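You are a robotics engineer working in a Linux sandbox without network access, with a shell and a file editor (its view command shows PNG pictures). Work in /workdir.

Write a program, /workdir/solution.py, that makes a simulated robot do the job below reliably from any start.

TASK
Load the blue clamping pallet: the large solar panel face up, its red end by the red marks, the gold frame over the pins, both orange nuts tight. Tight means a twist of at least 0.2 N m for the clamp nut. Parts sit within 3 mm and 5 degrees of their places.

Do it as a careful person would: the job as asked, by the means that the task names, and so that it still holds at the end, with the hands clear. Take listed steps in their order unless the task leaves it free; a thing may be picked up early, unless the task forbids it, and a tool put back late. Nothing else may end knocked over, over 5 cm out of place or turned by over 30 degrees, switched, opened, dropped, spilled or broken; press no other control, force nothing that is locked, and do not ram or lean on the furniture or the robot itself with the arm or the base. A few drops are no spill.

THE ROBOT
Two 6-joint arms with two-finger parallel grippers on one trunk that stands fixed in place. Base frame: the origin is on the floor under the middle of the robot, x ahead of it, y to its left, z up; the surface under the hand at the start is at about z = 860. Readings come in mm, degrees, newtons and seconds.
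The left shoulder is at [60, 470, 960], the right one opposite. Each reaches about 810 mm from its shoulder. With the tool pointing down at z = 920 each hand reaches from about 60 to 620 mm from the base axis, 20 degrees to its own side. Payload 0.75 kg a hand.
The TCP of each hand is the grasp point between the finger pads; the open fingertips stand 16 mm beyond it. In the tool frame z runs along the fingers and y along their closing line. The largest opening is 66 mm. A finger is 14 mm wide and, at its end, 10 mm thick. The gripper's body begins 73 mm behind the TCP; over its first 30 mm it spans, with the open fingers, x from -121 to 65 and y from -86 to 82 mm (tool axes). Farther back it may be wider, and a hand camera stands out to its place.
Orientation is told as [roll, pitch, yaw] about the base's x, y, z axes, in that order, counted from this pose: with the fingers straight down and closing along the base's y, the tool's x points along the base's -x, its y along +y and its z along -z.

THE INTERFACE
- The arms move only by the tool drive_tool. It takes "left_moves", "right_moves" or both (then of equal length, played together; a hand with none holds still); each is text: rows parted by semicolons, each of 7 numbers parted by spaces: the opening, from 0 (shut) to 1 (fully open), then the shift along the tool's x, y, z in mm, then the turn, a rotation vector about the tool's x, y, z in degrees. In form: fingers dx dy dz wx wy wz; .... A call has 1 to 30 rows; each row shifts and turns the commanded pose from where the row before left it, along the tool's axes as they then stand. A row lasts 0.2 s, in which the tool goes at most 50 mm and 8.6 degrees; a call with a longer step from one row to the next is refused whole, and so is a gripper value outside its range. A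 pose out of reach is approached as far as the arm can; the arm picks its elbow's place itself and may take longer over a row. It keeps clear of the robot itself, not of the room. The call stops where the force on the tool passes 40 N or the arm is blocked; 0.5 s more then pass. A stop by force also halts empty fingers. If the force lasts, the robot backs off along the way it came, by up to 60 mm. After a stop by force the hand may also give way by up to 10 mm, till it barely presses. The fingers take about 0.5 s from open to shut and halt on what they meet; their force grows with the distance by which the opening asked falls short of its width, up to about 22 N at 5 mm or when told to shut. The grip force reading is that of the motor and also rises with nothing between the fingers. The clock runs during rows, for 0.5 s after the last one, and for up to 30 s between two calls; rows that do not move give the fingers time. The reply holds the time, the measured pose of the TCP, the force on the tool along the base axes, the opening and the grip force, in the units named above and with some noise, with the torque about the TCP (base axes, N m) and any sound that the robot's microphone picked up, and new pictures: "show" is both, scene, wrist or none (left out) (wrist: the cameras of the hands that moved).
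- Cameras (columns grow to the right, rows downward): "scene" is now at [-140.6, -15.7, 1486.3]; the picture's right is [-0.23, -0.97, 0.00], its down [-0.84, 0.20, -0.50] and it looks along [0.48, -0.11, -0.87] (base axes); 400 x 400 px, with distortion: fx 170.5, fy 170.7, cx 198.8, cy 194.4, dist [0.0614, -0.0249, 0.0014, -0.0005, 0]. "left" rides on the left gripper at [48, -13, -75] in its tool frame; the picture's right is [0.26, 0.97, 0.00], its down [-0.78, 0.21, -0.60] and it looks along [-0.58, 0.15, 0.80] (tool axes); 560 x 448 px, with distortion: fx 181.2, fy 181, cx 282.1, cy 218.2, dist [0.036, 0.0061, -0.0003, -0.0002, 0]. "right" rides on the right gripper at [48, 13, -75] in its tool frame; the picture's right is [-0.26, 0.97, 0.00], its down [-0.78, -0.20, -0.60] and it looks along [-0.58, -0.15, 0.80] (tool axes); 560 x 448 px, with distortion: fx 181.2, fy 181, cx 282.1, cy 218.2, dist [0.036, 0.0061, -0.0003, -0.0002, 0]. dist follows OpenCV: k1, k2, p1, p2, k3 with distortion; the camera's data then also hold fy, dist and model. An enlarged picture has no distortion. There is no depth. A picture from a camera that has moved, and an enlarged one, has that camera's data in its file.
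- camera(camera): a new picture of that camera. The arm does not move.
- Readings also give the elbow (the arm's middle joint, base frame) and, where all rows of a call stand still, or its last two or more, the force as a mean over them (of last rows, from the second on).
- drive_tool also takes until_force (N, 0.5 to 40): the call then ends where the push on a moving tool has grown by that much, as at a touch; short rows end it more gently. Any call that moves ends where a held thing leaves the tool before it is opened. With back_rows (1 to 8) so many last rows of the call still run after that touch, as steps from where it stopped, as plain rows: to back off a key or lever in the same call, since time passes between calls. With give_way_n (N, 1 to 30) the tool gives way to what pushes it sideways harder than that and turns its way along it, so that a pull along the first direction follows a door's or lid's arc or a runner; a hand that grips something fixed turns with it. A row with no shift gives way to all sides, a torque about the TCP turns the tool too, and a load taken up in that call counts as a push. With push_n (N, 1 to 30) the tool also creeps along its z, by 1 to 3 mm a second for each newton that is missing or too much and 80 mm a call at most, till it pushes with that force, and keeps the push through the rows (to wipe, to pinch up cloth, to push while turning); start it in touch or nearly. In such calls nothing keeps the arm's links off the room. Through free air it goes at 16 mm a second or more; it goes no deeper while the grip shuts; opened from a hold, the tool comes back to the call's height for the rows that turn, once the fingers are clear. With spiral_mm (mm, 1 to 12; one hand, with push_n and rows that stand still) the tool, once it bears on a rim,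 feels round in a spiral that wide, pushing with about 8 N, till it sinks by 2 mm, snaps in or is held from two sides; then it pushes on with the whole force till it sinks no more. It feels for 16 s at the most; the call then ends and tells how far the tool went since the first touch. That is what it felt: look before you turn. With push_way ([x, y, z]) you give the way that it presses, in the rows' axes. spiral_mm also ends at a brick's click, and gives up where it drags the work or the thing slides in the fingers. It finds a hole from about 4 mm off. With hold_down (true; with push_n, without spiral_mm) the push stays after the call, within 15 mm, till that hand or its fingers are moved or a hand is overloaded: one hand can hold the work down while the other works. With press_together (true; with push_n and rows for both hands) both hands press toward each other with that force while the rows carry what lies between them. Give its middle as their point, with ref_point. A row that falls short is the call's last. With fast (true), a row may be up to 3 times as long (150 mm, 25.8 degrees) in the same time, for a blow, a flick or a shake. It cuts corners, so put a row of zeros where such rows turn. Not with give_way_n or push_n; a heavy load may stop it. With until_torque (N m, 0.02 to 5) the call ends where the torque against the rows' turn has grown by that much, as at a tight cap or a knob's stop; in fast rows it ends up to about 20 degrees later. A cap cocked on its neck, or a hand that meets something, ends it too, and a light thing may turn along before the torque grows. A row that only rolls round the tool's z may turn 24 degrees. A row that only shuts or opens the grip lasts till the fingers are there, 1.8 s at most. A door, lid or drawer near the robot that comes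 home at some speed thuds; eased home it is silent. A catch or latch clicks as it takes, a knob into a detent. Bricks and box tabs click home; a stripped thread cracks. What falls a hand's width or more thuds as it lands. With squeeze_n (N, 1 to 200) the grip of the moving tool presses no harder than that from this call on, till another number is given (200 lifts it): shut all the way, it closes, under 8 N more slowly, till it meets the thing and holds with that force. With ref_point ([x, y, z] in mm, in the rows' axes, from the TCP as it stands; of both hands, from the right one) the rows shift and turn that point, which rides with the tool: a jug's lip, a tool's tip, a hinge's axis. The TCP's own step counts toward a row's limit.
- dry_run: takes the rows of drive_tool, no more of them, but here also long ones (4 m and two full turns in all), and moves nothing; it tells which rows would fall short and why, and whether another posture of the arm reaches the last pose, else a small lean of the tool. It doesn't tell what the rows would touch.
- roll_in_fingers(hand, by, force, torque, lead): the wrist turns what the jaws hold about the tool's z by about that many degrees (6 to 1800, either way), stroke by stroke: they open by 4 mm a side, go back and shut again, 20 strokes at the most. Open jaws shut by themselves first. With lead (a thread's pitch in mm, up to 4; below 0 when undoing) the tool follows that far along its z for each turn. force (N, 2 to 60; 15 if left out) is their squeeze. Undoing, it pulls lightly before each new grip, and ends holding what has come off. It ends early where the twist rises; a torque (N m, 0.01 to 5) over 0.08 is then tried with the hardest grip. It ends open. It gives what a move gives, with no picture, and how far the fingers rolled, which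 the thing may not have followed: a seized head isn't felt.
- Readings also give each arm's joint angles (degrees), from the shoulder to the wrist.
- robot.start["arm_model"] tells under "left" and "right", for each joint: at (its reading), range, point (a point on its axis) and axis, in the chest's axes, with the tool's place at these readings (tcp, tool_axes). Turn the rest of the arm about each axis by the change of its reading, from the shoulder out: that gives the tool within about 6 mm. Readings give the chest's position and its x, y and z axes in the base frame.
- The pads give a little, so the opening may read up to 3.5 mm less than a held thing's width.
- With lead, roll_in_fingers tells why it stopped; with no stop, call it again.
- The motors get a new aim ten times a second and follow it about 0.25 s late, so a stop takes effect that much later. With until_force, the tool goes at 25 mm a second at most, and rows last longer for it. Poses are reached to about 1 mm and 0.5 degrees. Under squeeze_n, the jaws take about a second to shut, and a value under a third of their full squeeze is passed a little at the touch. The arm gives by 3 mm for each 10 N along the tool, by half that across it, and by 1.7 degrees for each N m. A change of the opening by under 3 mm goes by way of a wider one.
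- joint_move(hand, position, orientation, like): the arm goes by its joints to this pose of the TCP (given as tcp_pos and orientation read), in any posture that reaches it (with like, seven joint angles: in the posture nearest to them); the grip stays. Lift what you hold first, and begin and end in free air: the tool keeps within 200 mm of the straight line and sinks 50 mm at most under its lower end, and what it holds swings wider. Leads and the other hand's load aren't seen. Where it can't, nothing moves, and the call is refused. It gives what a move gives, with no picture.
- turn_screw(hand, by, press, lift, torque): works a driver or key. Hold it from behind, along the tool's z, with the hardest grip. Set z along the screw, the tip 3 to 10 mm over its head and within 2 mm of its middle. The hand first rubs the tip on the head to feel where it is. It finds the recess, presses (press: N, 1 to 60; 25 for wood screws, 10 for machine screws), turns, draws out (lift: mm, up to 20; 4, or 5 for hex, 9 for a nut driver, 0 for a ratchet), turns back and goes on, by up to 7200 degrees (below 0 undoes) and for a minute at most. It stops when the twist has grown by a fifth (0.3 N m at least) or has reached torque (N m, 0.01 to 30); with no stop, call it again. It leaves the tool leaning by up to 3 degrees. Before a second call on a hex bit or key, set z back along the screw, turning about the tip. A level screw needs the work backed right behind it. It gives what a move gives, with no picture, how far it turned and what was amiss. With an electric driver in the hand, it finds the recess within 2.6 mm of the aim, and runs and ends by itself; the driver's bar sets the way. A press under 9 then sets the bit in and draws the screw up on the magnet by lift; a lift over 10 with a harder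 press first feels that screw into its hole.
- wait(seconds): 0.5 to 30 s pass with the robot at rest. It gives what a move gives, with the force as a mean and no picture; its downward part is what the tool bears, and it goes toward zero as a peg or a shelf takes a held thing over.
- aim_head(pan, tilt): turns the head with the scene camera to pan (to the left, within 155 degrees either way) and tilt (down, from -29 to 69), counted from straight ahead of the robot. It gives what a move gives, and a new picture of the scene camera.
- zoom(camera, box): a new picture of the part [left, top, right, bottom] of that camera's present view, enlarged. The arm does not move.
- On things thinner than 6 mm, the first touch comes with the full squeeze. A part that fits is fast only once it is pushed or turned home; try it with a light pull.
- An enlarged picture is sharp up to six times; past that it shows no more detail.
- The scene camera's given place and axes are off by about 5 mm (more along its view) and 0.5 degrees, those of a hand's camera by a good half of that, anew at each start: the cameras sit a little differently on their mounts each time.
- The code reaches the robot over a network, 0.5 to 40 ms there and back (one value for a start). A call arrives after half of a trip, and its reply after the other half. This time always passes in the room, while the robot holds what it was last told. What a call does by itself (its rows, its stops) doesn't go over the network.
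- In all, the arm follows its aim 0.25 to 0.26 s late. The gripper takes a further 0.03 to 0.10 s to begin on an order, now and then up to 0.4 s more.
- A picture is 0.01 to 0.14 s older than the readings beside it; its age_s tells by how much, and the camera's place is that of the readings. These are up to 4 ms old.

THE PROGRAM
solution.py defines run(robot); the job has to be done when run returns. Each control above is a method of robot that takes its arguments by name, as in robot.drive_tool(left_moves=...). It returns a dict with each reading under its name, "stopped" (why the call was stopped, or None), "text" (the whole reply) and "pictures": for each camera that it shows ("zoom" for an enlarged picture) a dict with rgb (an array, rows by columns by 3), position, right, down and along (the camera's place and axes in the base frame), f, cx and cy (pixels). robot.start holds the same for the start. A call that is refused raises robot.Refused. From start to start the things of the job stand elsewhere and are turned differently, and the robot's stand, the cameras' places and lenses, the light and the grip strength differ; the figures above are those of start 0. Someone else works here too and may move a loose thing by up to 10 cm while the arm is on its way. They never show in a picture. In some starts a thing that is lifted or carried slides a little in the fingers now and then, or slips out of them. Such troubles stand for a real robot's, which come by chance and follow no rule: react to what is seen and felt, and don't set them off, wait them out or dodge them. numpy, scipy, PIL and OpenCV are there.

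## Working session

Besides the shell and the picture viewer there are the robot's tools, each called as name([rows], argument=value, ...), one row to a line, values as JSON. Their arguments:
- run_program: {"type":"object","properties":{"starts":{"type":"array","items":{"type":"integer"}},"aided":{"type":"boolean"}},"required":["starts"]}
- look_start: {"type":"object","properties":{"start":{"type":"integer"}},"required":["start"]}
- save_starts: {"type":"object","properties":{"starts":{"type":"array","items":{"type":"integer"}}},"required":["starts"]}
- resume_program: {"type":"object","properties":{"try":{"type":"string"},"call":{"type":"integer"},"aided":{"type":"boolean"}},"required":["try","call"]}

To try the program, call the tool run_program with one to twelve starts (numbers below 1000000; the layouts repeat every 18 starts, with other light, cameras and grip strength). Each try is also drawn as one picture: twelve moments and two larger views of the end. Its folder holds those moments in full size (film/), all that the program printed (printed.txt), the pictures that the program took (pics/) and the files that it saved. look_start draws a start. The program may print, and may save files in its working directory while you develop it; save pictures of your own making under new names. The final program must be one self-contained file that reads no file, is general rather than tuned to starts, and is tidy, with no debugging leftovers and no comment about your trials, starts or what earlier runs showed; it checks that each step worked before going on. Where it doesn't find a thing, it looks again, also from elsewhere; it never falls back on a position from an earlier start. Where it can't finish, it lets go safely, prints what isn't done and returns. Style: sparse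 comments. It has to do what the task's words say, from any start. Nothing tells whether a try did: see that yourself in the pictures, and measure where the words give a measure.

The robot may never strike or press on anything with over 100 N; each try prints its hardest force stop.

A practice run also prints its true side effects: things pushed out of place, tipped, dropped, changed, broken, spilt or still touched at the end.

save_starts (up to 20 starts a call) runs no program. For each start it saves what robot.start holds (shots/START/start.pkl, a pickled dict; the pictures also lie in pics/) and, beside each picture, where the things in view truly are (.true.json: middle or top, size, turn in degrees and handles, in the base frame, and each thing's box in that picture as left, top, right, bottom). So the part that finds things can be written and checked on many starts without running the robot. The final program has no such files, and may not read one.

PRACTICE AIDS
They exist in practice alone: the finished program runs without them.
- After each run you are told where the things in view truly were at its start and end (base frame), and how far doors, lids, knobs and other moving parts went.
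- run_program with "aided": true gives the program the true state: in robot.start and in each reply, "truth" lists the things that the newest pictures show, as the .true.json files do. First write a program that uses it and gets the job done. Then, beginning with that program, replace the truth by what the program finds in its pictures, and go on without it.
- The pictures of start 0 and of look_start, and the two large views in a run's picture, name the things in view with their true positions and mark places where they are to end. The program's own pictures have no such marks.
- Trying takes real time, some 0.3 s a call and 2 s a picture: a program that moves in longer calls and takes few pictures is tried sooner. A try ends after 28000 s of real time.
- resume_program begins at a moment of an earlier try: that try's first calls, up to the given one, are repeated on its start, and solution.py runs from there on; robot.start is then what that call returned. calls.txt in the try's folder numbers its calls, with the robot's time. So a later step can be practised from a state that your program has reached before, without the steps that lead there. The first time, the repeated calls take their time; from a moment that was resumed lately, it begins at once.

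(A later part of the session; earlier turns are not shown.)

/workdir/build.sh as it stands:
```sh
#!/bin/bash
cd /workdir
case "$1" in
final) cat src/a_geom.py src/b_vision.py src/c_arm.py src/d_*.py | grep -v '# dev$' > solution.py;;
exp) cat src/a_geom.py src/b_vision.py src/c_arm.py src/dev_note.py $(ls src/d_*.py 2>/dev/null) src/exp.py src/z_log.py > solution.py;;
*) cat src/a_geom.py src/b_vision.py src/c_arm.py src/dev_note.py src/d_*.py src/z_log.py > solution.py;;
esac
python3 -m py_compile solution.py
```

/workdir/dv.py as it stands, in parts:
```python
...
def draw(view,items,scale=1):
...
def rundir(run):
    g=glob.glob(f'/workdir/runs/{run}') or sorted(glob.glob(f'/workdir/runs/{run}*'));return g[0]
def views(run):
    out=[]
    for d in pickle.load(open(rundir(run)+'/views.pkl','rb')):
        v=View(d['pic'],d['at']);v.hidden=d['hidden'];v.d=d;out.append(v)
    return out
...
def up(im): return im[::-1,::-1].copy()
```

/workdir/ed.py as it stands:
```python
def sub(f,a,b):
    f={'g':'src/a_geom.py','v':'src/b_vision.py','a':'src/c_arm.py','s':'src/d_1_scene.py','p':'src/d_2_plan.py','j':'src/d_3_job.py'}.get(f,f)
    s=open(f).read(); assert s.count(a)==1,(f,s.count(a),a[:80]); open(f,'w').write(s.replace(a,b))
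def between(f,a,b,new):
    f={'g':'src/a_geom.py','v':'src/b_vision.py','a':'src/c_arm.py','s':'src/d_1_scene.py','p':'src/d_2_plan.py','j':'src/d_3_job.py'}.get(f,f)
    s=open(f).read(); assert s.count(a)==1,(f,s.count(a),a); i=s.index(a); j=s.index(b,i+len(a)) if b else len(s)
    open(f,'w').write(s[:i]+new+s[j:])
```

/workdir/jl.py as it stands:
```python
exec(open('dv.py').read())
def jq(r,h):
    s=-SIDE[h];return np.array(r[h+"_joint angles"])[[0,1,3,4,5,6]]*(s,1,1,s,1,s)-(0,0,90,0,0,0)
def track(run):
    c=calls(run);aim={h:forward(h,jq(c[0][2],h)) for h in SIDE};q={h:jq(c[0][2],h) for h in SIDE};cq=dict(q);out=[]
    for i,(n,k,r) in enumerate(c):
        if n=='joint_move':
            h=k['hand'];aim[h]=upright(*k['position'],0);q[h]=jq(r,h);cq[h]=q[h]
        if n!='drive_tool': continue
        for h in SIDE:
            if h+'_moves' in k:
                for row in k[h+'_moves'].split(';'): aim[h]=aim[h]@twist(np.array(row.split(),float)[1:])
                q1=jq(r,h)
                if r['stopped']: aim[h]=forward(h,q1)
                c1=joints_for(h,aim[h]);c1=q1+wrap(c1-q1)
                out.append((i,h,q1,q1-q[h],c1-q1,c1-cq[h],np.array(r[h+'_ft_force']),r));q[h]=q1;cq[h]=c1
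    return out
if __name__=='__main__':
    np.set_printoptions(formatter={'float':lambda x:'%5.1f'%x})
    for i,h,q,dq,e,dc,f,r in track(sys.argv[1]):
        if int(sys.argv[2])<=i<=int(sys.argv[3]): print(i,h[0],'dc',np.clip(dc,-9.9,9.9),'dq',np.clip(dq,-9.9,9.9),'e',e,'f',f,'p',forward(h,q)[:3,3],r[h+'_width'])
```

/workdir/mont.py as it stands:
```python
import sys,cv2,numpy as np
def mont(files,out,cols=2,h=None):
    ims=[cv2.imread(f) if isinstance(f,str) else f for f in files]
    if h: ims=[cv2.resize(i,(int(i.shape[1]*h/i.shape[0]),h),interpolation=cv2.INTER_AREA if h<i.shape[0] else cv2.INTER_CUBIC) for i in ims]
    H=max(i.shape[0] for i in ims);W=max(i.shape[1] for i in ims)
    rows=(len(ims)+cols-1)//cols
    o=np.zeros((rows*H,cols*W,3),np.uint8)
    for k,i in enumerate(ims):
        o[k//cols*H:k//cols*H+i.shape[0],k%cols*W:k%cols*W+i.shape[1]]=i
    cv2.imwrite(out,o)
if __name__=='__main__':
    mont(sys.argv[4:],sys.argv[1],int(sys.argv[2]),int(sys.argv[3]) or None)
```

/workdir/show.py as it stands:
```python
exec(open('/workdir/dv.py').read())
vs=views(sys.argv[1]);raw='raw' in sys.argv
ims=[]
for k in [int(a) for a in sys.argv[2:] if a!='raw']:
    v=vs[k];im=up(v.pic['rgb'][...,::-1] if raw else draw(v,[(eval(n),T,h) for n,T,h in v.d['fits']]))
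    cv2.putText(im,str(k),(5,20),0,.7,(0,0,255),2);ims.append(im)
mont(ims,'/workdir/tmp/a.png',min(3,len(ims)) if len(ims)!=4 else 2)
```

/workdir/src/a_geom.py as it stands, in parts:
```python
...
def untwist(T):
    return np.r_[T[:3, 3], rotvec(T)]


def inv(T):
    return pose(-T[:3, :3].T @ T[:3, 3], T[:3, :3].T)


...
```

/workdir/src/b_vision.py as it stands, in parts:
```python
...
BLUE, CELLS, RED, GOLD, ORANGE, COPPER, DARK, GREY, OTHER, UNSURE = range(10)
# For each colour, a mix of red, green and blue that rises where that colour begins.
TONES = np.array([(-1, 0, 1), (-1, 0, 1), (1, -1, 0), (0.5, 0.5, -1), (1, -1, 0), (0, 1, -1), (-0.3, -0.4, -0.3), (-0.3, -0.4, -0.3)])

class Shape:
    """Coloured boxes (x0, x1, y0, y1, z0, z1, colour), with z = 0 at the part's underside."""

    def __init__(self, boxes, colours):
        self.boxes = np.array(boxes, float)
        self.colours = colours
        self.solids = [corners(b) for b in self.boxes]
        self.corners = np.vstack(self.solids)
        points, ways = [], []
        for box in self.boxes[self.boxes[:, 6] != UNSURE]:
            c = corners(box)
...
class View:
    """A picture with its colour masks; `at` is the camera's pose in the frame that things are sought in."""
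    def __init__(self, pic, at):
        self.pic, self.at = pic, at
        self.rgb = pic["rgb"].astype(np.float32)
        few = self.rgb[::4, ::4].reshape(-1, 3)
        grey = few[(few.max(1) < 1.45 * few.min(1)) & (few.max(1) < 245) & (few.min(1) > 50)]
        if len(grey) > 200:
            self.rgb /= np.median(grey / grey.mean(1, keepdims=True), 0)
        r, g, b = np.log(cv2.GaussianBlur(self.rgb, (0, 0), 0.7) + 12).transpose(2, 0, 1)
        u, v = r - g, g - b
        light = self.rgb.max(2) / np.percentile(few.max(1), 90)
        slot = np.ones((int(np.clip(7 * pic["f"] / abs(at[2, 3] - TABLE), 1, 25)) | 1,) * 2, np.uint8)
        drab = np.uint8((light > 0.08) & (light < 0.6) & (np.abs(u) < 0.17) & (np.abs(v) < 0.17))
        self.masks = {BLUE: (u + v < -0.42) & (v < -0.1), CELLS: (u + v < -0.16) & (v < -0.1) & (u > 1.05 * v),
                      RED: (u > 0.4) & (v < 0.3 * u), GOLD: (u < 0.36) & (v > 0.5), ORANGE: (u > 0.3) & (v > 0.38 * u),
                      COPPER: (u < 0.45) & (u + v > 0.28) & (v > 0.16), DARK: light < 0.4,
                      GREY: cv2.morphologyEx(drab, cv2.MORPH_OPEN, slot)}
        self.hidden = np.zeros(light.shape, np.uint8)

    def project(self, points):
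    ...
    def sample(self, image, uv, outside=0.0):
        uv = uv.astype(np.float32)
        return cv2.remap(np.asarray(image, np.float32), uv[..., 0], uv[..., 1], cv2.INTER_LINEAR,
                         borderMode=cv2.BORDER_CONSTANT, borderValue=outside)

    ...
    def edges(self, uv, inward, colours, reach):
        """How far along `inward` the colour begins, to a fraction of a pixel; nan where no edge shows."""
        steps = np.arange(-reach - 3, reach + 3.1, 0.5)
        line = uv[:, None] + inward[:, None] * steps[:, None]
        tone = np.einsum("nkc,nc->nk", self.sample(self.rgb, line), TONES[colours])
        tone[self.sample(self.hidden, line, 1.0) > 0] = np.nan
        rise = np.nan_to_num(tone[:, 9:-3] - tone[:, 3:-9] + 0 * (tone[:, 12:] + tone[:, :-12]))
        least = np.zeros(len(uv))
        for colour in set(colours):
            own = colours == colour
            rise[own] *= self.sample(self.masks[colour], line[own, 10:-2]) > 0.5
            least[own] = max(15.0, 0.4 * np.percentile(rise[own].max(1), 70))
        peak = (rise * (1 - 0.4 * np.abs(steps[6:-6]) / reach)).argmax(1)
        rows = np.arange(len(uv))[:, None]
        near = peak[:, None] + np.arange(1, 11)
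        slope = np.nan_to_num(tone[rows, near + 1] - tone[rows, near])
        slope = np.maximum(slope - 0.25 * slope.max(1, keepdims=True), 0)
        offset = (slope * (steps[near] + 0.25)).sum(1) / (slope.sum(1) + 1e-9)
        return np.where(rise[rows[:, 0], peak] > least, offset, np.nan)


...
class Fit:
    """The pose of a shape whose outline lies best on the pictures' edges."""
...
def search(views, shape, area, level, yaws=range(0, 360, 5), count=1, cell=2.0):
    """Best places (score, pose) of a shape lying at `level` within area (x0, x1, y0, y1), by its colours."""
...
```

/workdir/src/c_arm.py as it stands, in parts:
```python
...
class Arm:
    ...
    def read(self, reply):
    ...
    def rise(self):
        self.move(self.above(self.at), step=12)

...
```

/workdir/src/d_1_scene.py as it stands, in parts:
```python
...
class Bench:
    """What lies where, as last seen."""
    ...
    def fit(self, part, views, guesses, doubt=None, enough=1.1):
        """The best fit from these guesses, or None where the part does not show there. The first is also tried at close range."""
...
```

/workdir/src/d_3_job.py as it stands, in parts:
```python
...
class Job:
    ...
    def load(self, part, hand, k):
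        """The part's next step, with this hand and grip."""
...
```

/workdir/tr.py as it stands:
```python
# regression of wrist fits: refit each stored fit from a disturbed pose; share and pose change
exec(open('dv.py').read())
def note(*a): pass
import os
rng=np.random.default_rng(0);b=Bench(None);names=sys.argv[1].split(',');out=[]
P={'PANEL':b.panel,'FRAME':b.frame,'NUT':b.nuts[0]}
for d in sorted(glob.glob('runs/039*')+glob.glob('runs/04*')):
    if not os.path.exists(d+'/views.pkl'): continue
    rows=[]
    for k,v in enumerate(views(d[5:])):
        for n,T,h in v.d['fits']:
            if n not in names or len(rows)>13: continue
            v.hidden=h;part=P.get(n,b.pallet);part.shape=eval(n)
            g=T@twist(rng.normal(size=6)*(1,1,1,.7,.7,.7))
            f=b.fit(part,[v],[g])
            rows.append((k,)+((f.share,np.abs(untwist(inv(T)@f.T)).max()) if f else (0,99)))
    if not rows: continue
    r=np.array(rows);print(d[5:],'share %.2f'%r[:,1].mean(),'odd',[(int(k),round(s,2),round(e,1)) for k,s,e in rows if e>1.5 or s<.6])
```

```bash
cd /workdir && grep "039_start22\|042_start44" tmp/n1.txt | sed 's/np.float64//g'; python3 show.py 042_start44 124 125 126 128 130 132; cp tmp/a.png tmp/b.png;  python3 show.py 039_start22 41 42 43 44 49 50
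```

```text
039_start22 share 0.72 odd [(41, 0.62, (2.1)), (42, 0.56, (4.3)), (43, 0.64, (4.1)), (44, 0.5, (0.9)), (49, 0.61, (3.0)), (57, 0.59, (1.7))]
042_start44 share 0.59 odd [(124, 0.73, (3.6)), (125, 0.56, (3.9)), (126, 0.5, (1.5)), (127, 0.63, (1.7)), (128, 0.47, (1.3)), (130, 0, 99), (132, 0, 99), (134, 0.49, (4.7)), (140, 0, 99)]
```

View /workdir/tmp/b.png

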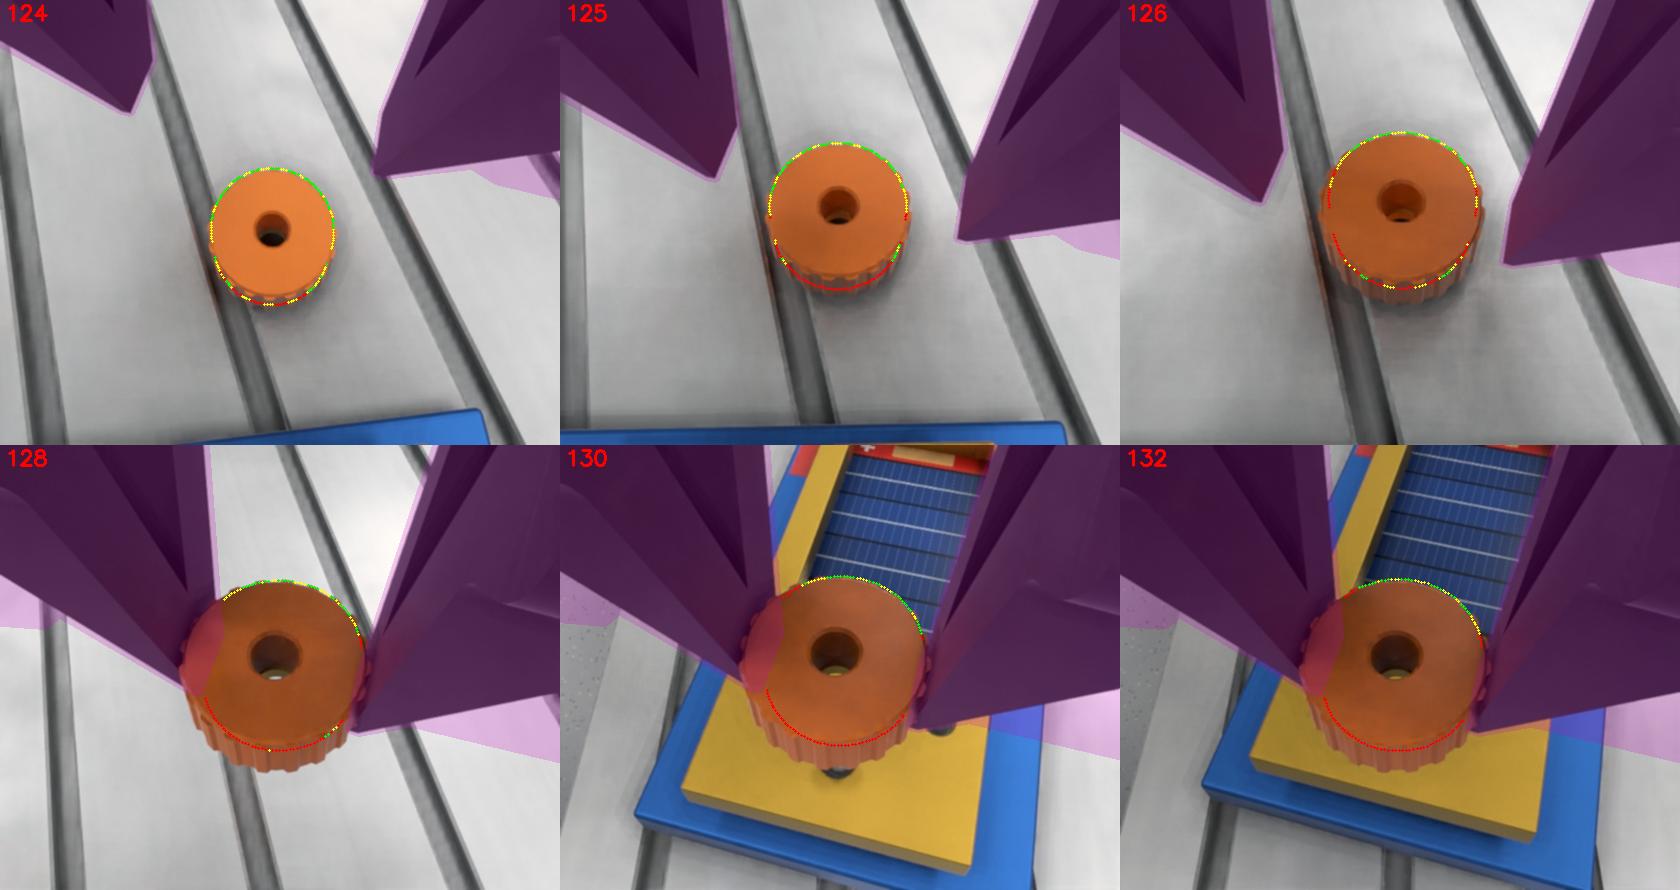

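View /workdir/tmp/a.png

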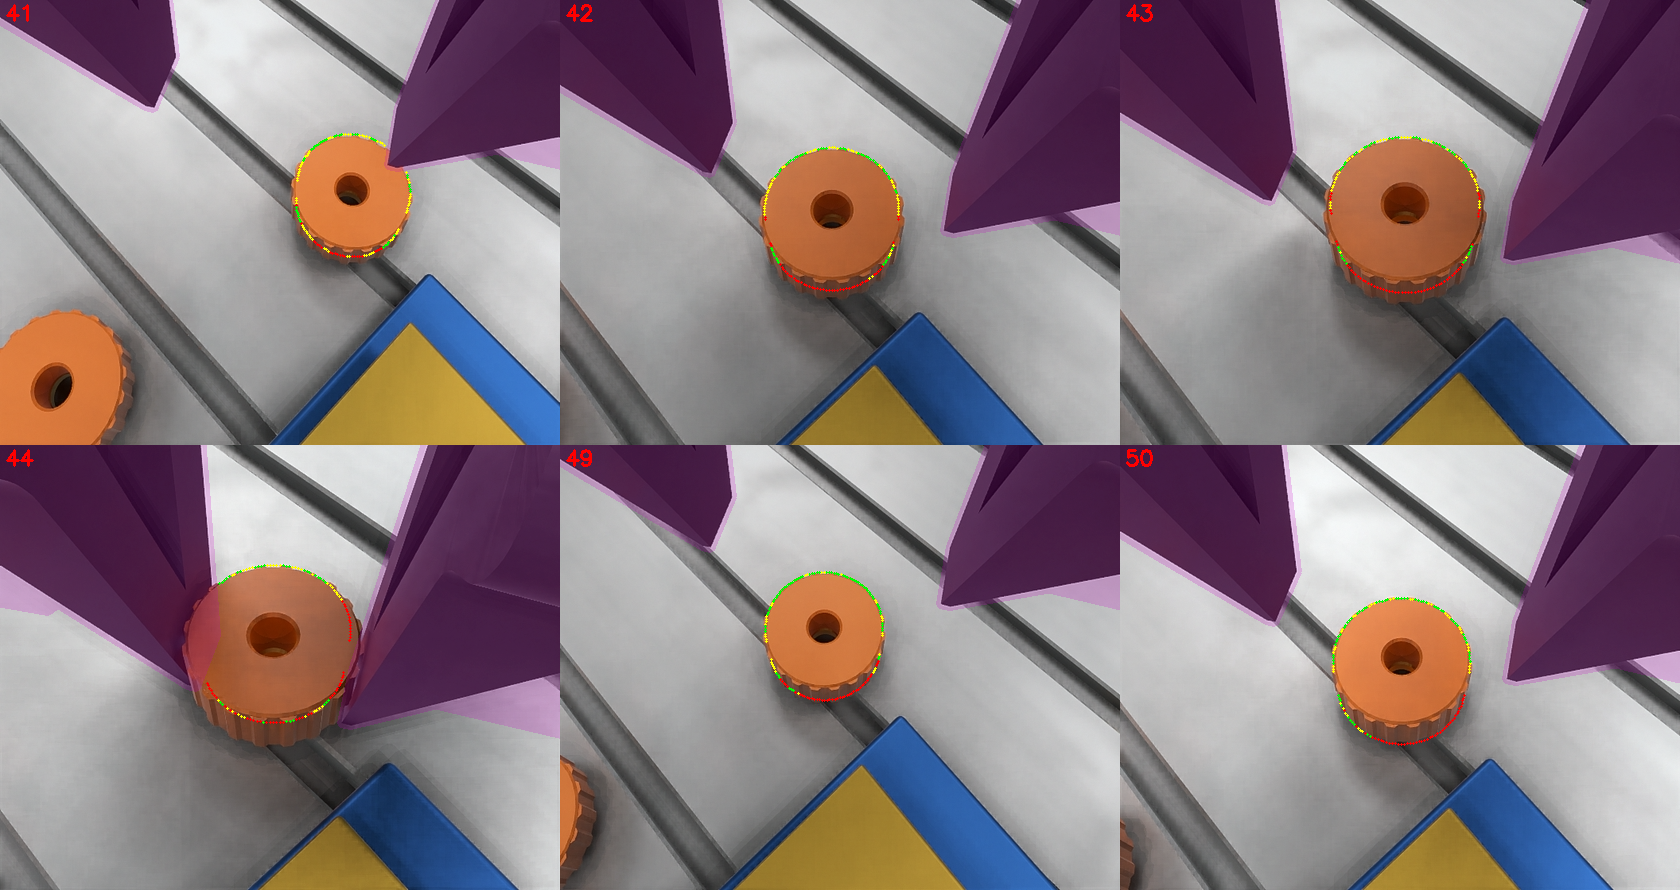

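```bash
cd /workdir && cat ed.py && python3 - <<'E'
exec(open('/workdir/ed.py').read())
sub('v','''            rise[own] *= self.sample(self.masks[colour], line[own, 10:-2]) > 0.5
''','''            shows = self.sample(self.masks[colour], line[own]) > 0.5
            rise[own] *= shows[:, 10:-2] & ~(shows[:, :-12] & (colour == ORANGE))
''')
E
python3 tr.py NUT | sed 's/np.float64//g' | cut -c1-200
```

```text
def sub(f,a,b):
    f={'g':'src/a_geom.py','v':'src/b_vision.py','a':'src/c_arm.py','s':'src/d_1_scene.py','p':'src/d_2_plan.py','j':'src/d_3_job.py'}.get(f,f)
    s=open(f).read(); assert s.count(a)==1,(f,s.count(a),a[:80]); open(f,'w').write(s.replace(a,b))
def between(f,a,b,new):
    f={'g':'src/a_geom.py','v':'src/b_vision.py','a':'src/c_arm.py','s':'src/d_1_scene.py','p':'src/d_2_plan.py','j':'src/d_3_job.py'}.get(f,f)
    s=open(f).read(); assert s.count(a)==1,(f,s.count(a),a); i=s.index(a); j=s.index(b,i+len(a)) if b else len(s)
    open(f,'w').write(s[:i]+new+s[j:])
039_start21 share 0.86 odd [(77, 0.66, (1.5))]
039_start22 share 0.74 odd [(41, 0.7, (4.5)), (42, 0.71, (5.4)), (43, 0.62, (4.1)), (44, 0.68, (9.1)), (49, 0.68, (1.7)), (57, 0.6, (1.7))]
039_start25 share 0.85 odd [(48, 0.86, (2.1)), (54, 0.82, (2.2))]
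039_start26 share 0.79 odd [(82, 0.81, (2.6)), (92, 0.6, (0.8))]
039_start33 share 0.81 odd [(75, 0.74, (2.1))]
040_start18 share 0.82 odd [(55, 0.69, (2.7)), (63, 0.59, (1.2))]
040_start31 share 0.78 odd [(55, 0.53, (0.9)), (57, 0.58, (1.6))]
040_start5 share 0.83 odd [(33, 0.9, (1.6)), (35, 0.93, (1.7)), (45, 0.62, (1.6)), (47, 0.58, (1.0))]
041_start20 share 0.91 odd [(45, 0.98, (2.3)), (64, 0.99, (1.5))]
041_start23 share 0.86 odd [(44, 0.92, (1.7)), (45, 0.89, (1.7))]
041_start31 share 0.83 odd [(58, 0.6, (1.2))]
041_start36 share 0.82 odd [(54, 1.0, (1.7)), (67, 0.85, (1.9)), (74, 0, 99)]
042_start27 share 0.82 odd [(51, 0.58, (0.6)), (53, 0.5, (1.3)), (55, 0.56, (0.8)), (57, 0.67, (2.2)), (63, 0.85, (1.5))]
042_start31 share 0.84 odd [(48, 1.0, (1.6)), (64, 0.81, (1.8))]
042_start34 share 0.76 odd [(45, 0.72, (2.1)), (49, 0.87, (1.9))]
042_start37 share 0.79 odd [(109, 0.6, (1.6)), (111, 0.52, (1.1)), (113, 0.76, (1.5))]
042_start40 share 0.75 odd []
042_start44 share 0.61 odd [(125, 0.62, (4.9)), (126, 0.56, (7.0)), (127, 0.48, (1.7)), (128, 0.76, (7.9)), (130, 0, 99), (132, 0, 99), (134, 0.49, (4.7)), (140, 0, 99)]
```

```bash
cd /workdir && cat > rf.py <<'E'
# rf.py NAME run:idx ... : refit stored views and draw them
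exec(open('dv.py').read())
def note(*a): pass
b=Bench(None);P={'PANEL':b.panel,'FRAME':b.frame,'NUT':b.nuts[0]};ims=[];cache={}
for a in sys.argv[2:]:
    run,k=a.split(':');vs=cache.setdefault(run,None) or views(run);cache[run]=vs;v=vs[int(k)]
    n,T,h=[f for f in v.d['fits'] if f[0]==sys.argv[1]][-1];v.hidden=h;sh=eval(n)
    f=Fit([v],sh,T,P.get(n,b.pallet).doubt);print(a,f.count,round(f.share,2),untwist(inv(T)@f.T).round(1))
    im=up(draw(v,[(sh,f.T,h)]));cv2.putText(im,a,(5,20),0,.7,(0,0,255),2);ims.append(im)
mont(ims,'/workdir/tmp/a.png',3)
E
python3 rf.py NUT 042_start44:126 042_start44:130 042_start27:53 040_start31:55 040_start5:47 041_start36:74
```

```text
bash:  8969 Killed                     python3 rf.py NUT 042_start44:126 042_start44:130 042_start27:53 040_start31:55 040_start5:47 041_start36:74
```

View /workdir/tmp/a.png

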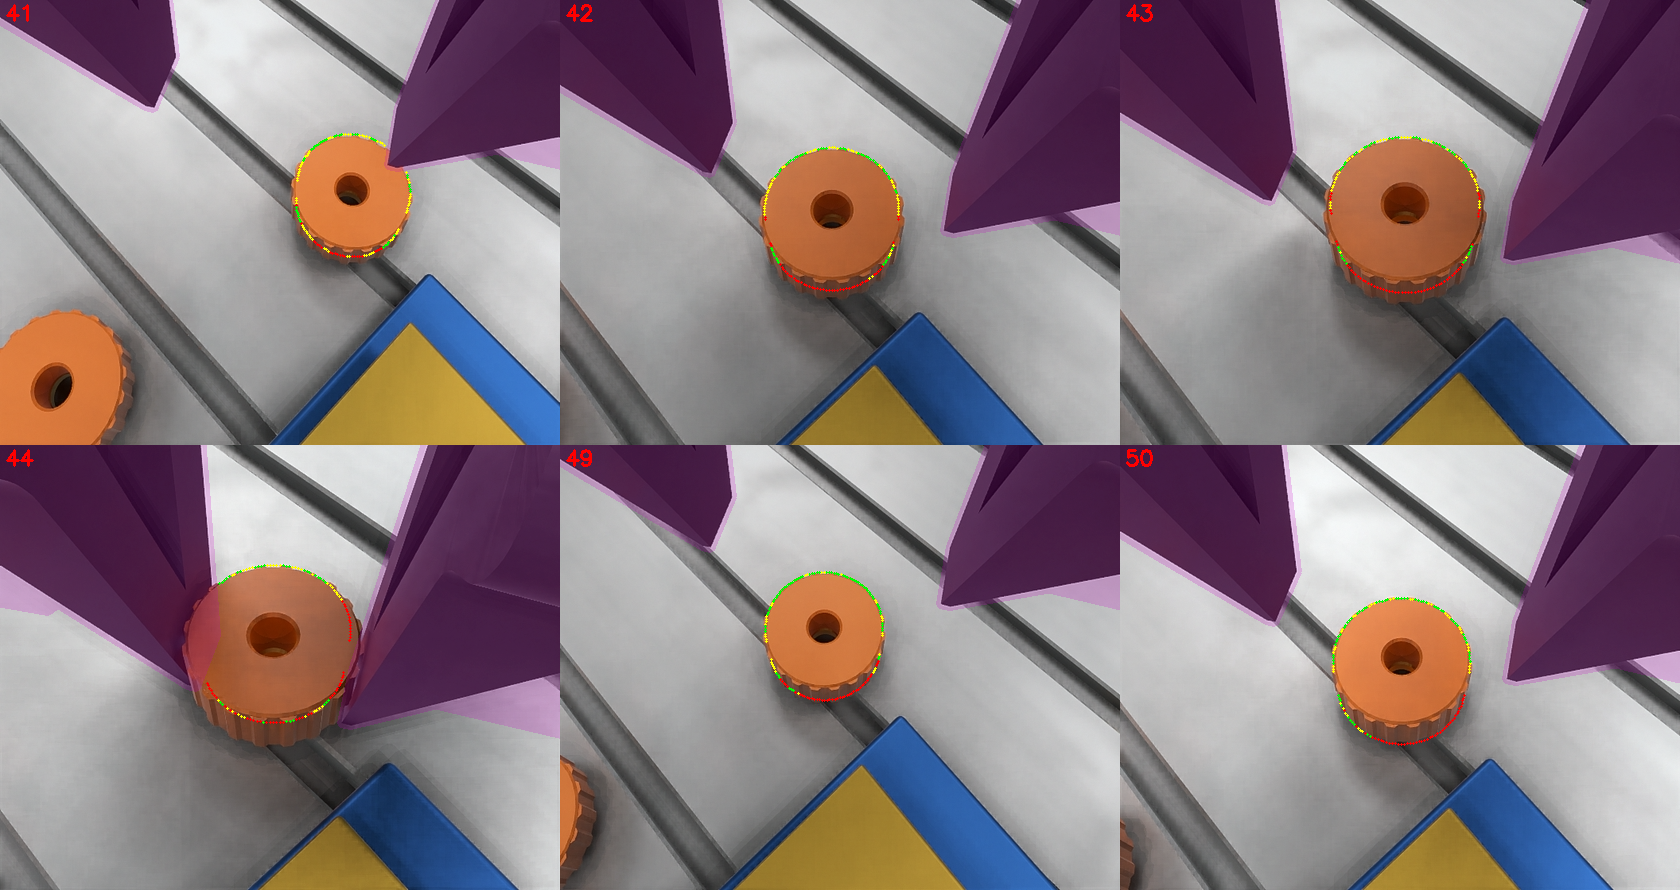

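```bash
cd /workdir && cat >> dv.py <<'E'
def oneview(run,k):
    d=pickle.load(open(rundir(run)+'/views.pkl','rb'))[k];v=View(d['pic'],d['at']);v.hidden=d['hidden'];v.d=d;return v
E
sed -i "s/vs=cache.setdefault(run,None) or views(run);cache\[run\]=vs;v=vs\[int(k)\]/v=oneview(run,int(k))/" rf.py
python3 rf.py NUT 042_start44:126 042_start44:130 042_start27:53 040_start31:55 040_start5:47 041_start36:74
```

```text
042_start44:126 80 0.56 [-1.6 -4.4  6.9 -0.  -0.  -0. ]
042_start44:130 43 0.42 [-1.1 -0.1  1.6  0.   0.  -0. ]
042_start27:53 49 0.48 [-0.2 -0.1  0.2  0.   0.  -0. ]
040_start31:55 84 0.58 [-0.1 -0.5  0.5  0.  -0.   0. ]
040_start5:47 88 0.61 [ 0.8  0.4  1.1  0.  -0.   0. ]
041_start36:74 0 0.0 [0. 0. 0. 0. 0. 0.]
```

View /workdir/tmp/a.png

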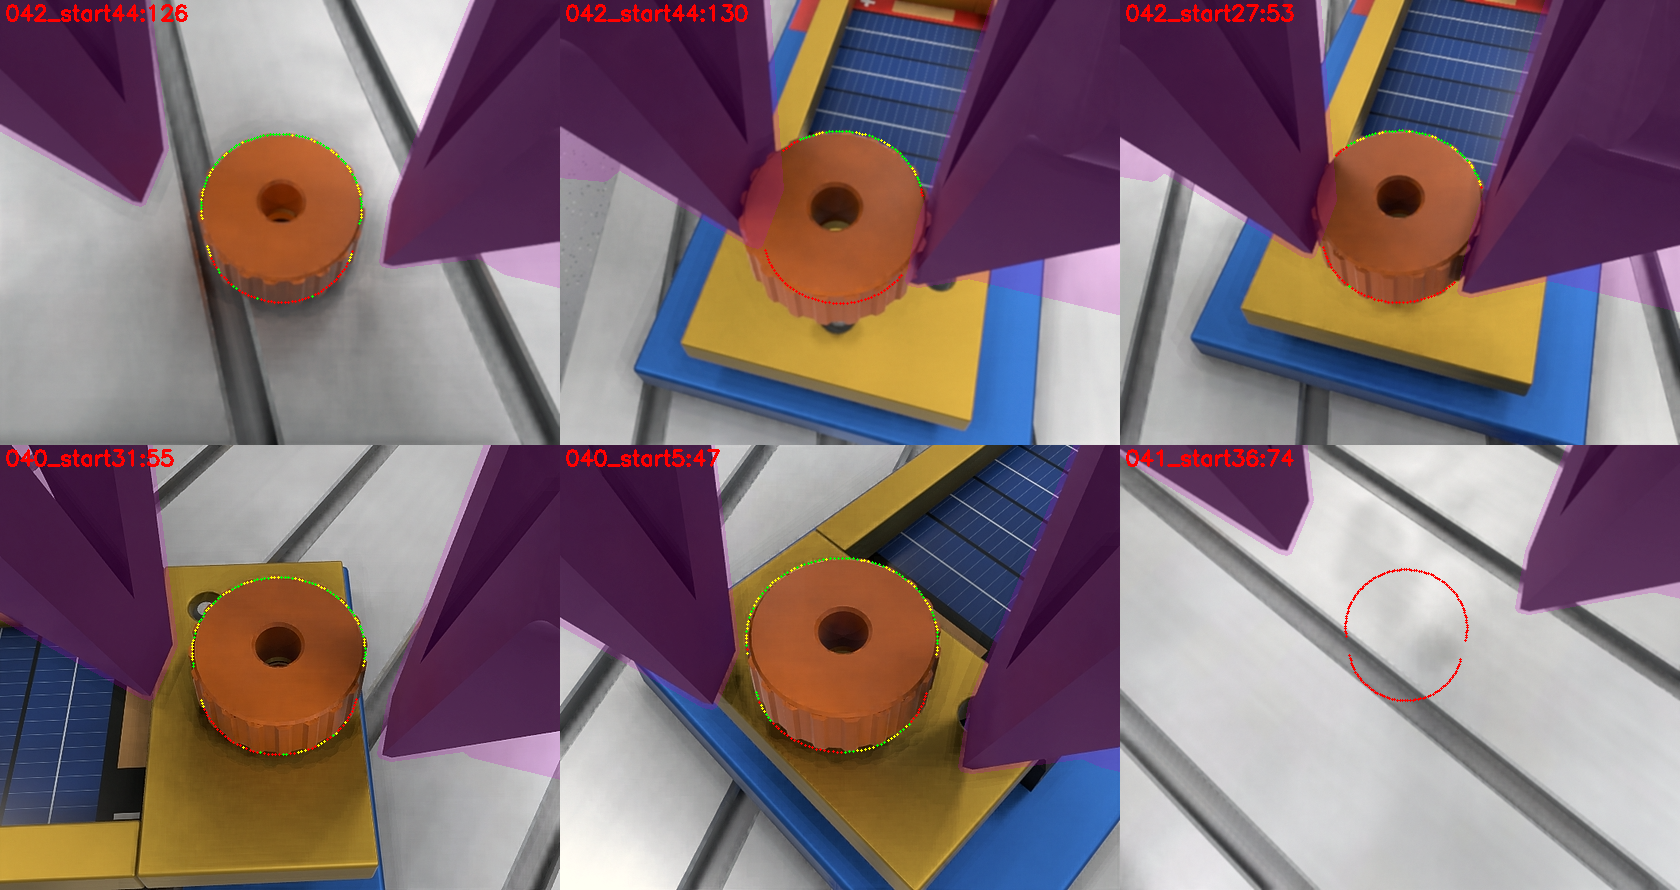

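```bash
cd /workdir && python3 - <<'E'
exec(open('/workdir/ed.py').read())
between('v','# For each colour, a mix of red','\n\nclass Shape','''# For each colour, a mix of red, green, blue and redness that rises where that colour begins.
TONES = np.array([(-1, 0, 1, 0), (-1, 0, 1, 0), (1, -1, 0, 0), (0.5, 0.5, -1, 0), (0, 0, 0, 200), (0, 1, -1, 0), *[(-0.3, -0.4, -0.3, 0)] * 2])
''')
sub('v','''        self.hidden = np.zeros(light.shape, np.uint8)
''','''        self.layers = np.dstack([self.rgb, np.clip(u, 0.1, 0.5)])
        self.hidden = np.zeros(light.shape, np.uint8)
''')
sub('v','self.sample(self.rgb, line), TONES','self.sample(self.layers, line), TONES')
E
python3 rf.py NUT 042_start44:126 042_start44:130 042_start27:53 040_start31:55 040_start5:47 042_start27:70; python3 tr.py NUT | sed 's/np.float64//g' | cut -c1-200
```

```text
042_start44:126 115 0.8 [-1.8 -4.9  7.4 -0.  -0.  -0. ]
042_start44:130 71 0.73 [-6.3 -0.8  8.7  0.   0.  -0. ]
042_start27:53 100 0.98 [-0.6  0.   0.9  0.   0.   0. ]
040_start31:55 99 0.69 [-0.3 -0.8  1.2 -0.   0.  -0. ]
040_start5:47 109 0.76 [ 0.9  0.7  1.7 -0.  -0.  -0. ]
042_start27:70 99 0.98 [ 0.4  0.5 -1.3 -0.   0.   0. ]
039_start21 share 0.94 odd [(77, 0.81, (1.6))]
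039_start22 share 0.89 odd [(41, 0.92, (4.9)), (42, 0.97, (4.9)), (43, 0.88, (4.8)), (44, 0.89, (9.1)), (57, 0.69, (1.7))]
039_start25 share 0.95 odd [(48, 0.98, (2.1)), (54, 0.91, (2.2))]
039_start26 share 0.88 odd [(82, 0.95, (2.6)), (92, 0.67, (1.6))]
039_start33 share 0.91 odd [(59, 0.91, (2.2)), (75, 0.9, (2.1))]
040_start18 share 0.87 odd [(55, 0.81, (2.7))]
040_start31 share 0.89 odd [(57, 0.69, (1.6))]
040_start5 share 0.92 odd [(33, 0.95, (1.6)), (35, 0.97, (1.7)), (45, 0.8, (1.6))]
041_start20 share 0.95 odd [(45, 1.0, (3.7))]
041_start23 share 0.95 odd [(44, 0.99, (1.7)), (45, 0.96, (1.7))]
041_start31 share 0.92 odd []
041_start36 share 0.87 odd [(53, 1.0, (1.7)), (54, 1.0, (1.7)), (67, 0.89, (1.9)), (74, 0, 99)]
042_start27 share 0.95 odd [(57, 0.92, (2.2)), (63, 0.97, (1.5))]
042_start31 share 0.95 odd [(48, 1.0, (1.6)), (64, 0.9, (1.8))]
042_start34 share 0.90 odd [(45, 0.84, (2.1)), (49, 0.9, (1.9))]
042_start37 share 0.92 odd [(107, 0.92, (1.6)), (109, 0.86, (1.6)), (113, 0.93, (1.5))]
042_start40 share 0.83 odd []
042_start44 share 0.76 odd [(125, 0.78, (4.2)), (126, 0.79, (7.5)), (127, 0.48, (1.7)), (128, 0.8, (7.4)), (130, 0.46, (1.2)), (132, 0.74, (7.4)), (134, 0.88, (5.2)), (137, 0.98, (1.8)), (140, 0, 99)]
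```

View /workdir/tmp/a.png

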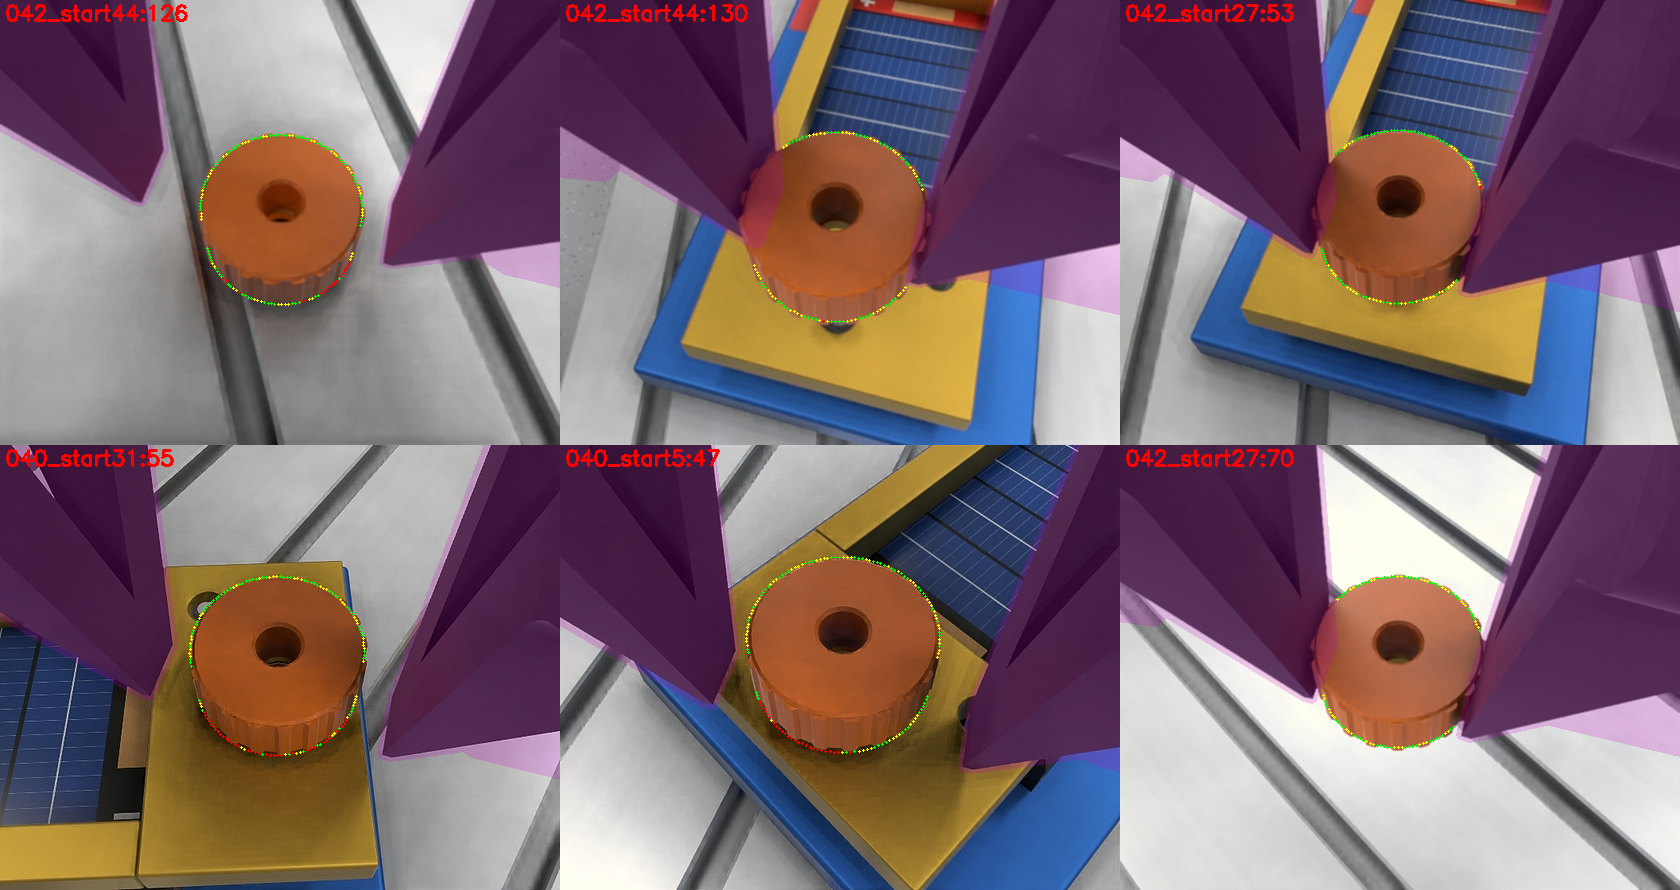

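```bash
cd /workdir && cat tn.py; grep -h "nut at" runs/042_start27/log.txt | head -5; cat > tmp/nz.py <<'E'
exec(open('/workdir/dv.py').read())
import re
def note(*a): pass
b=Bench(None)
for d in sorted(glob.glob('runs/042*')+glob.glob('runs/041*')):
    L=open(d+'/log.txt').read().split('\n');D=pickle.load(open(d+'/views.pkl','rb'));out=[]
    for i,l in enumerate(L):
        if 'nut at' in l:
            k=int(re.search(r'fit nut (\d+)',L[i-1]).group(1));dd=D[k];v=View(dd['pic'],dd['at']);n,T,h=dd['fits'][-1];v.hidden=h
            f=b.fit(b.nuts[0],[v],[T]);out.append(f.T[2,3]-T[2,3] if f else 99)
    print(d,np.round(out,1))
E
python3 tmp/nz.py; for r in 042_start27 042_start31 042_start34; do python3 tn.py $r | head -14; done
```

```text
# tn.py RUN..: for each nut, the gap at which the thread must have begun, from the truth's rounded heights and the wrist's turns
exec(open('jl.py').read().split("if __name__")[0])
import re
for run in sys.argv[1:]:
    c=calls(run);L=open(glob.glob('runs/%s*/log.txt'%run)[0]).read()
    ats=[(int(m[1]),float(m[2]),float(m[3])-29) for m in re.finditer(r'#(\d+)\s+nut at (\S+) \S+ (\S+)',L)]
    tk=track(run)
    for sign in (1,-1):
        mine=[a for a in ats if a[1]*sign>0]
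        if not mine: continue
        first,lastc=mine[0][0],mine[-1][0]
        tot=0;lo,hi=-9,99;est=[];strokes=[];start=max(i for i,h,q,dq,e,dc,f,r in tk if i<first and dq[5]>60 and r[h+'_width']<26)
        for i,h,q,dq,e,dc,f,r in tk:
            if start<=i<=lastc and r[h+'_width']<26 and dq[5]>30:
                tot+=dq[5];strokes.append(int(dq[5]))
            if start<=i<=lastc:
                ns=[t for t in r.get('truth',[]) if t['name']=='clamp nut' and np.linalg.norm(np.subtract(t['centre'],r[h+'_tcp_pos'])[:2])<30]
                for t in ns:
                    g=t['centre'][2]-896+tot/360;lo=max(lo,g-.5);hi=min(hi,g+.5)
            for a in mine:
                if a[0]-3<=i<a[0] and (not est or est[-1][0]!=a[0]): est.append((a[0],a[2]+tot/360))
        print(run,sign,strokes,'true start %.2f..%.2f'%(lo,hi),'seen',np.round([e for _,e in est],1))
#239   nut at 60.82 -0.09 32.87 [ 428.91  138.79   -0.06 -108.7    -0.57    0.63] ('true', [430.0, 137.0, 878.0], -109.0) (901.0, -85.0)
#251   nut at 61.17 -0.53 32.43 [ 429.97  136.26   -0.68 -109.23   -0.27    0.7 ] ('true', [431.0, 135.0, 878.0], -109.0) (900.0, -44.0)
#262   nut at 60.74 -0.43 31.35 [ 430.11  134.75   -0.31 -109.31   -0.28    0.86] ('true', [432.0, 133.0, 878.0], -110.0) (899.0, 1.0)
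#274   nut at 60.53 -0.28 30.12 [ 430.89  133.33   -0.34 -109.95   -0.33    0.86] ('true', [432.0, 132.0, 878.0], -110.0) (898.0, 40.0)
#373   nut at -60.69 -0.54 33.86 [ 433.11  132.17    0.55 -110.76   -0.21    0.59] ('true', [434.0, 131.0, 878.0], -111.0) (898.0, 40.0) (901.0, 109.0)
runs/041_start20 [0.5 0.6 0.3 0.6 0.7 0.5 0.2 0.6 0.4]
runs/041_start23 [ 1.   0.7  1.4 -0.2  0.6  0.4  0.5  0.6  0.5  0.3]
runs/041_start31 [0.4 0.5 0.4 0.8 0.2 0.4 1.1 0.5 0. ]
runs/041_start36 [0.7 0.5 0.9 0.3 0.9 1.  0.8 0.5 1.3]
runs/042_start27 [ 0.4  0.6  1.   0.8  1.   0.3 -0.   0.4  0.5]
runs/042_start31 [0.5 0.7 0.8 0.3 0.5 0.9 0.7 0.4 0.2 0.7]
runs/042_start34 [0.6 0.7 1.  0.4 0.8 0.8 1.  0.5 0.5]
runs/042_start37 [ 0.6  1.  -0.2  0.2 -0.2  0.5  0.5  0.6]
runs/042_start40 [ 0.7 -0.2  1.  -0.3 -0.   0.7  0.3 -0.3  0.1 -0. ]
runs/042_start44 [0.7 0.6 0.9 0.6 0.2 0.2 0.8 0.8 0.4]
042_start27 1 [284, 317, 318, 319] true start 5.29..5.94 seen [4.7 5.1 4.9 4.6]
042_start27 -1 [267, 319, 319, 319, 319] true start 5.24..5.79 seen [5.6 6.  5.3 5.6 5.2]
042_start31 1 [245, 318, 318, 318, 318] true start 5.72..5.84 seen [5.8 5.  5.2 5.4 5. ]
042_start31 -1 [258, 319, 318, 318, 319] true start 5.22..5.76 seen [5.4 5.8 5.7 6.  4.8]
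042_start34 1 [247, 319, 318, 319, 318] true start 5.73..5.84 seen [5.2 5.6 5.1 5.4 5.5]
042_start34 -1 [232, 318, 318, 319] true start 5.15..5.80 seen [4.8 5.4 4.8 4.3]
```

```bash
cd /workdir && ./build.sh && python3 sa.py 042_start27 042_start44 && df -h /workdir | tail -1 && du -sh runs && cat src/z_log.py src/dev_note.py
```

```text
042_start27 7 [] pallet [-5  2  0] yaw 0 tilt 0/0 | frame [-5  2  0] yaw 0 tilt 0/0 | panel [-1  1 -3] yaw -179 tilt 13/12
042_start44 17 [] pallet [-4  3  0] yaw 0 tilt 0/0 | frame [-4  4  1] yaw 0 tilt 0/0 | panel [  6  -3 -10] yaw 179 tilt 13/13
/dev/vda        252G   13G   69G  16% /
12G	runs

import pickle as _pk, glob as _gl
REPLAY = globals().get("REPLAY")
class _Rec:
    def __init__(s,robot):
        s._r=robot;s.Refused=robot.Refused;s.old=[]
        if REPLAY: s.old=_pk.load(open(_gl.glob('/workdir/runs/%s*/calls.pkl'%REPLAY[0])[0],'rb'))[:REPLAY[1]+1]
        s.start=s.old[0][2] if s.old else robot.start;s.log=[('start',{},s.start)]
    def __getattr__(s,n):
        f=getattr(s._r,n)
        def g(**k):
            i=len(s.log)
            if i<len(s.old):
                assert s.old[i][0]==n,(i,n,s.old[i][0]);r=s.old[i][2]
            else: r=f(**k)
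            s.log.append((n,k,r));CALL[0]=i;LAST[0]=r;return r
        return g
_run=run
def run(robot):
    rec=_Rec(robot)
    import sys,io
    out=sys.stdout;sys.stdout=log=open('log.txt','w',buffering=1)
    try: _run(rec)
    except Exception:
        import traceback;print(traceback.format_exc());print('TROUBLE CRASH',traceback.format_exc()[-120:].replace(chr(10),' '))
    finally:
        sys.stdout=out;log.close();L=open('log.txt').read().splitlines();T=[l.replace('TROUBLE the ','')[:60] for l in L if 'TROUBLE' in l];print(len(T),'troubles:',' | '.join(T[:4]),'||',L[-1][:90])
        _pk.dump(rec.log,open('calls.pkl','wb'));_pk.dump(VIEWS,open('views.pkl','wb'))
np.set_printoptions(precision=2, suppress=True, linewidth=200)
CALL = [0]
def note(*a):
    if not globals().get("REPLAY") or CALL[0] >= REPLAY[1] - 1:
        print("#%d" % CALL[0], *[round(float(x), 2) if isinstance(x, (float, np.floating)) else x for x in a])
def truth(r, name): return [t for t in r.get('truth', []) if t['name'] == name]
def brief(T): return np.r_[T[:3, 3] - (0, 0, TABLE), yaw_of(T), np.degrees(T[:2, 2])]
VIEWS = []
LOUD = False
def shape_name(shape): return ([k for k, v in globals().items() if v is shape] + ["pallet_with_panel(%.2f,%.2f)" % tuple(shape.boxes[-1, :4].reshape(2, 2).mean(1) - (36.2, 0)) if len(shape.boxes) > 9 and shape.boxes[-1, 0] > 0 else "pallet_with_panel(%.2f,%.2f)" % tuple(shape.boxes[-1, :4].reshape(2, 2).mean(1) + (36.2, 0))])[0]
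def tr(a):
    r = LAST[0]
    p = truth(r, "clamping pallet"); n = [t for t in truth(r, "clamp nut") if t["centre"][2] > 880]
    return [("true", t["centre"], t["yaw"]) for t in p] + [(t["centre"][2], wrap(t["yaw"] - p[0]["yaw"])) for t in n if p]
LAST = [{}]
```

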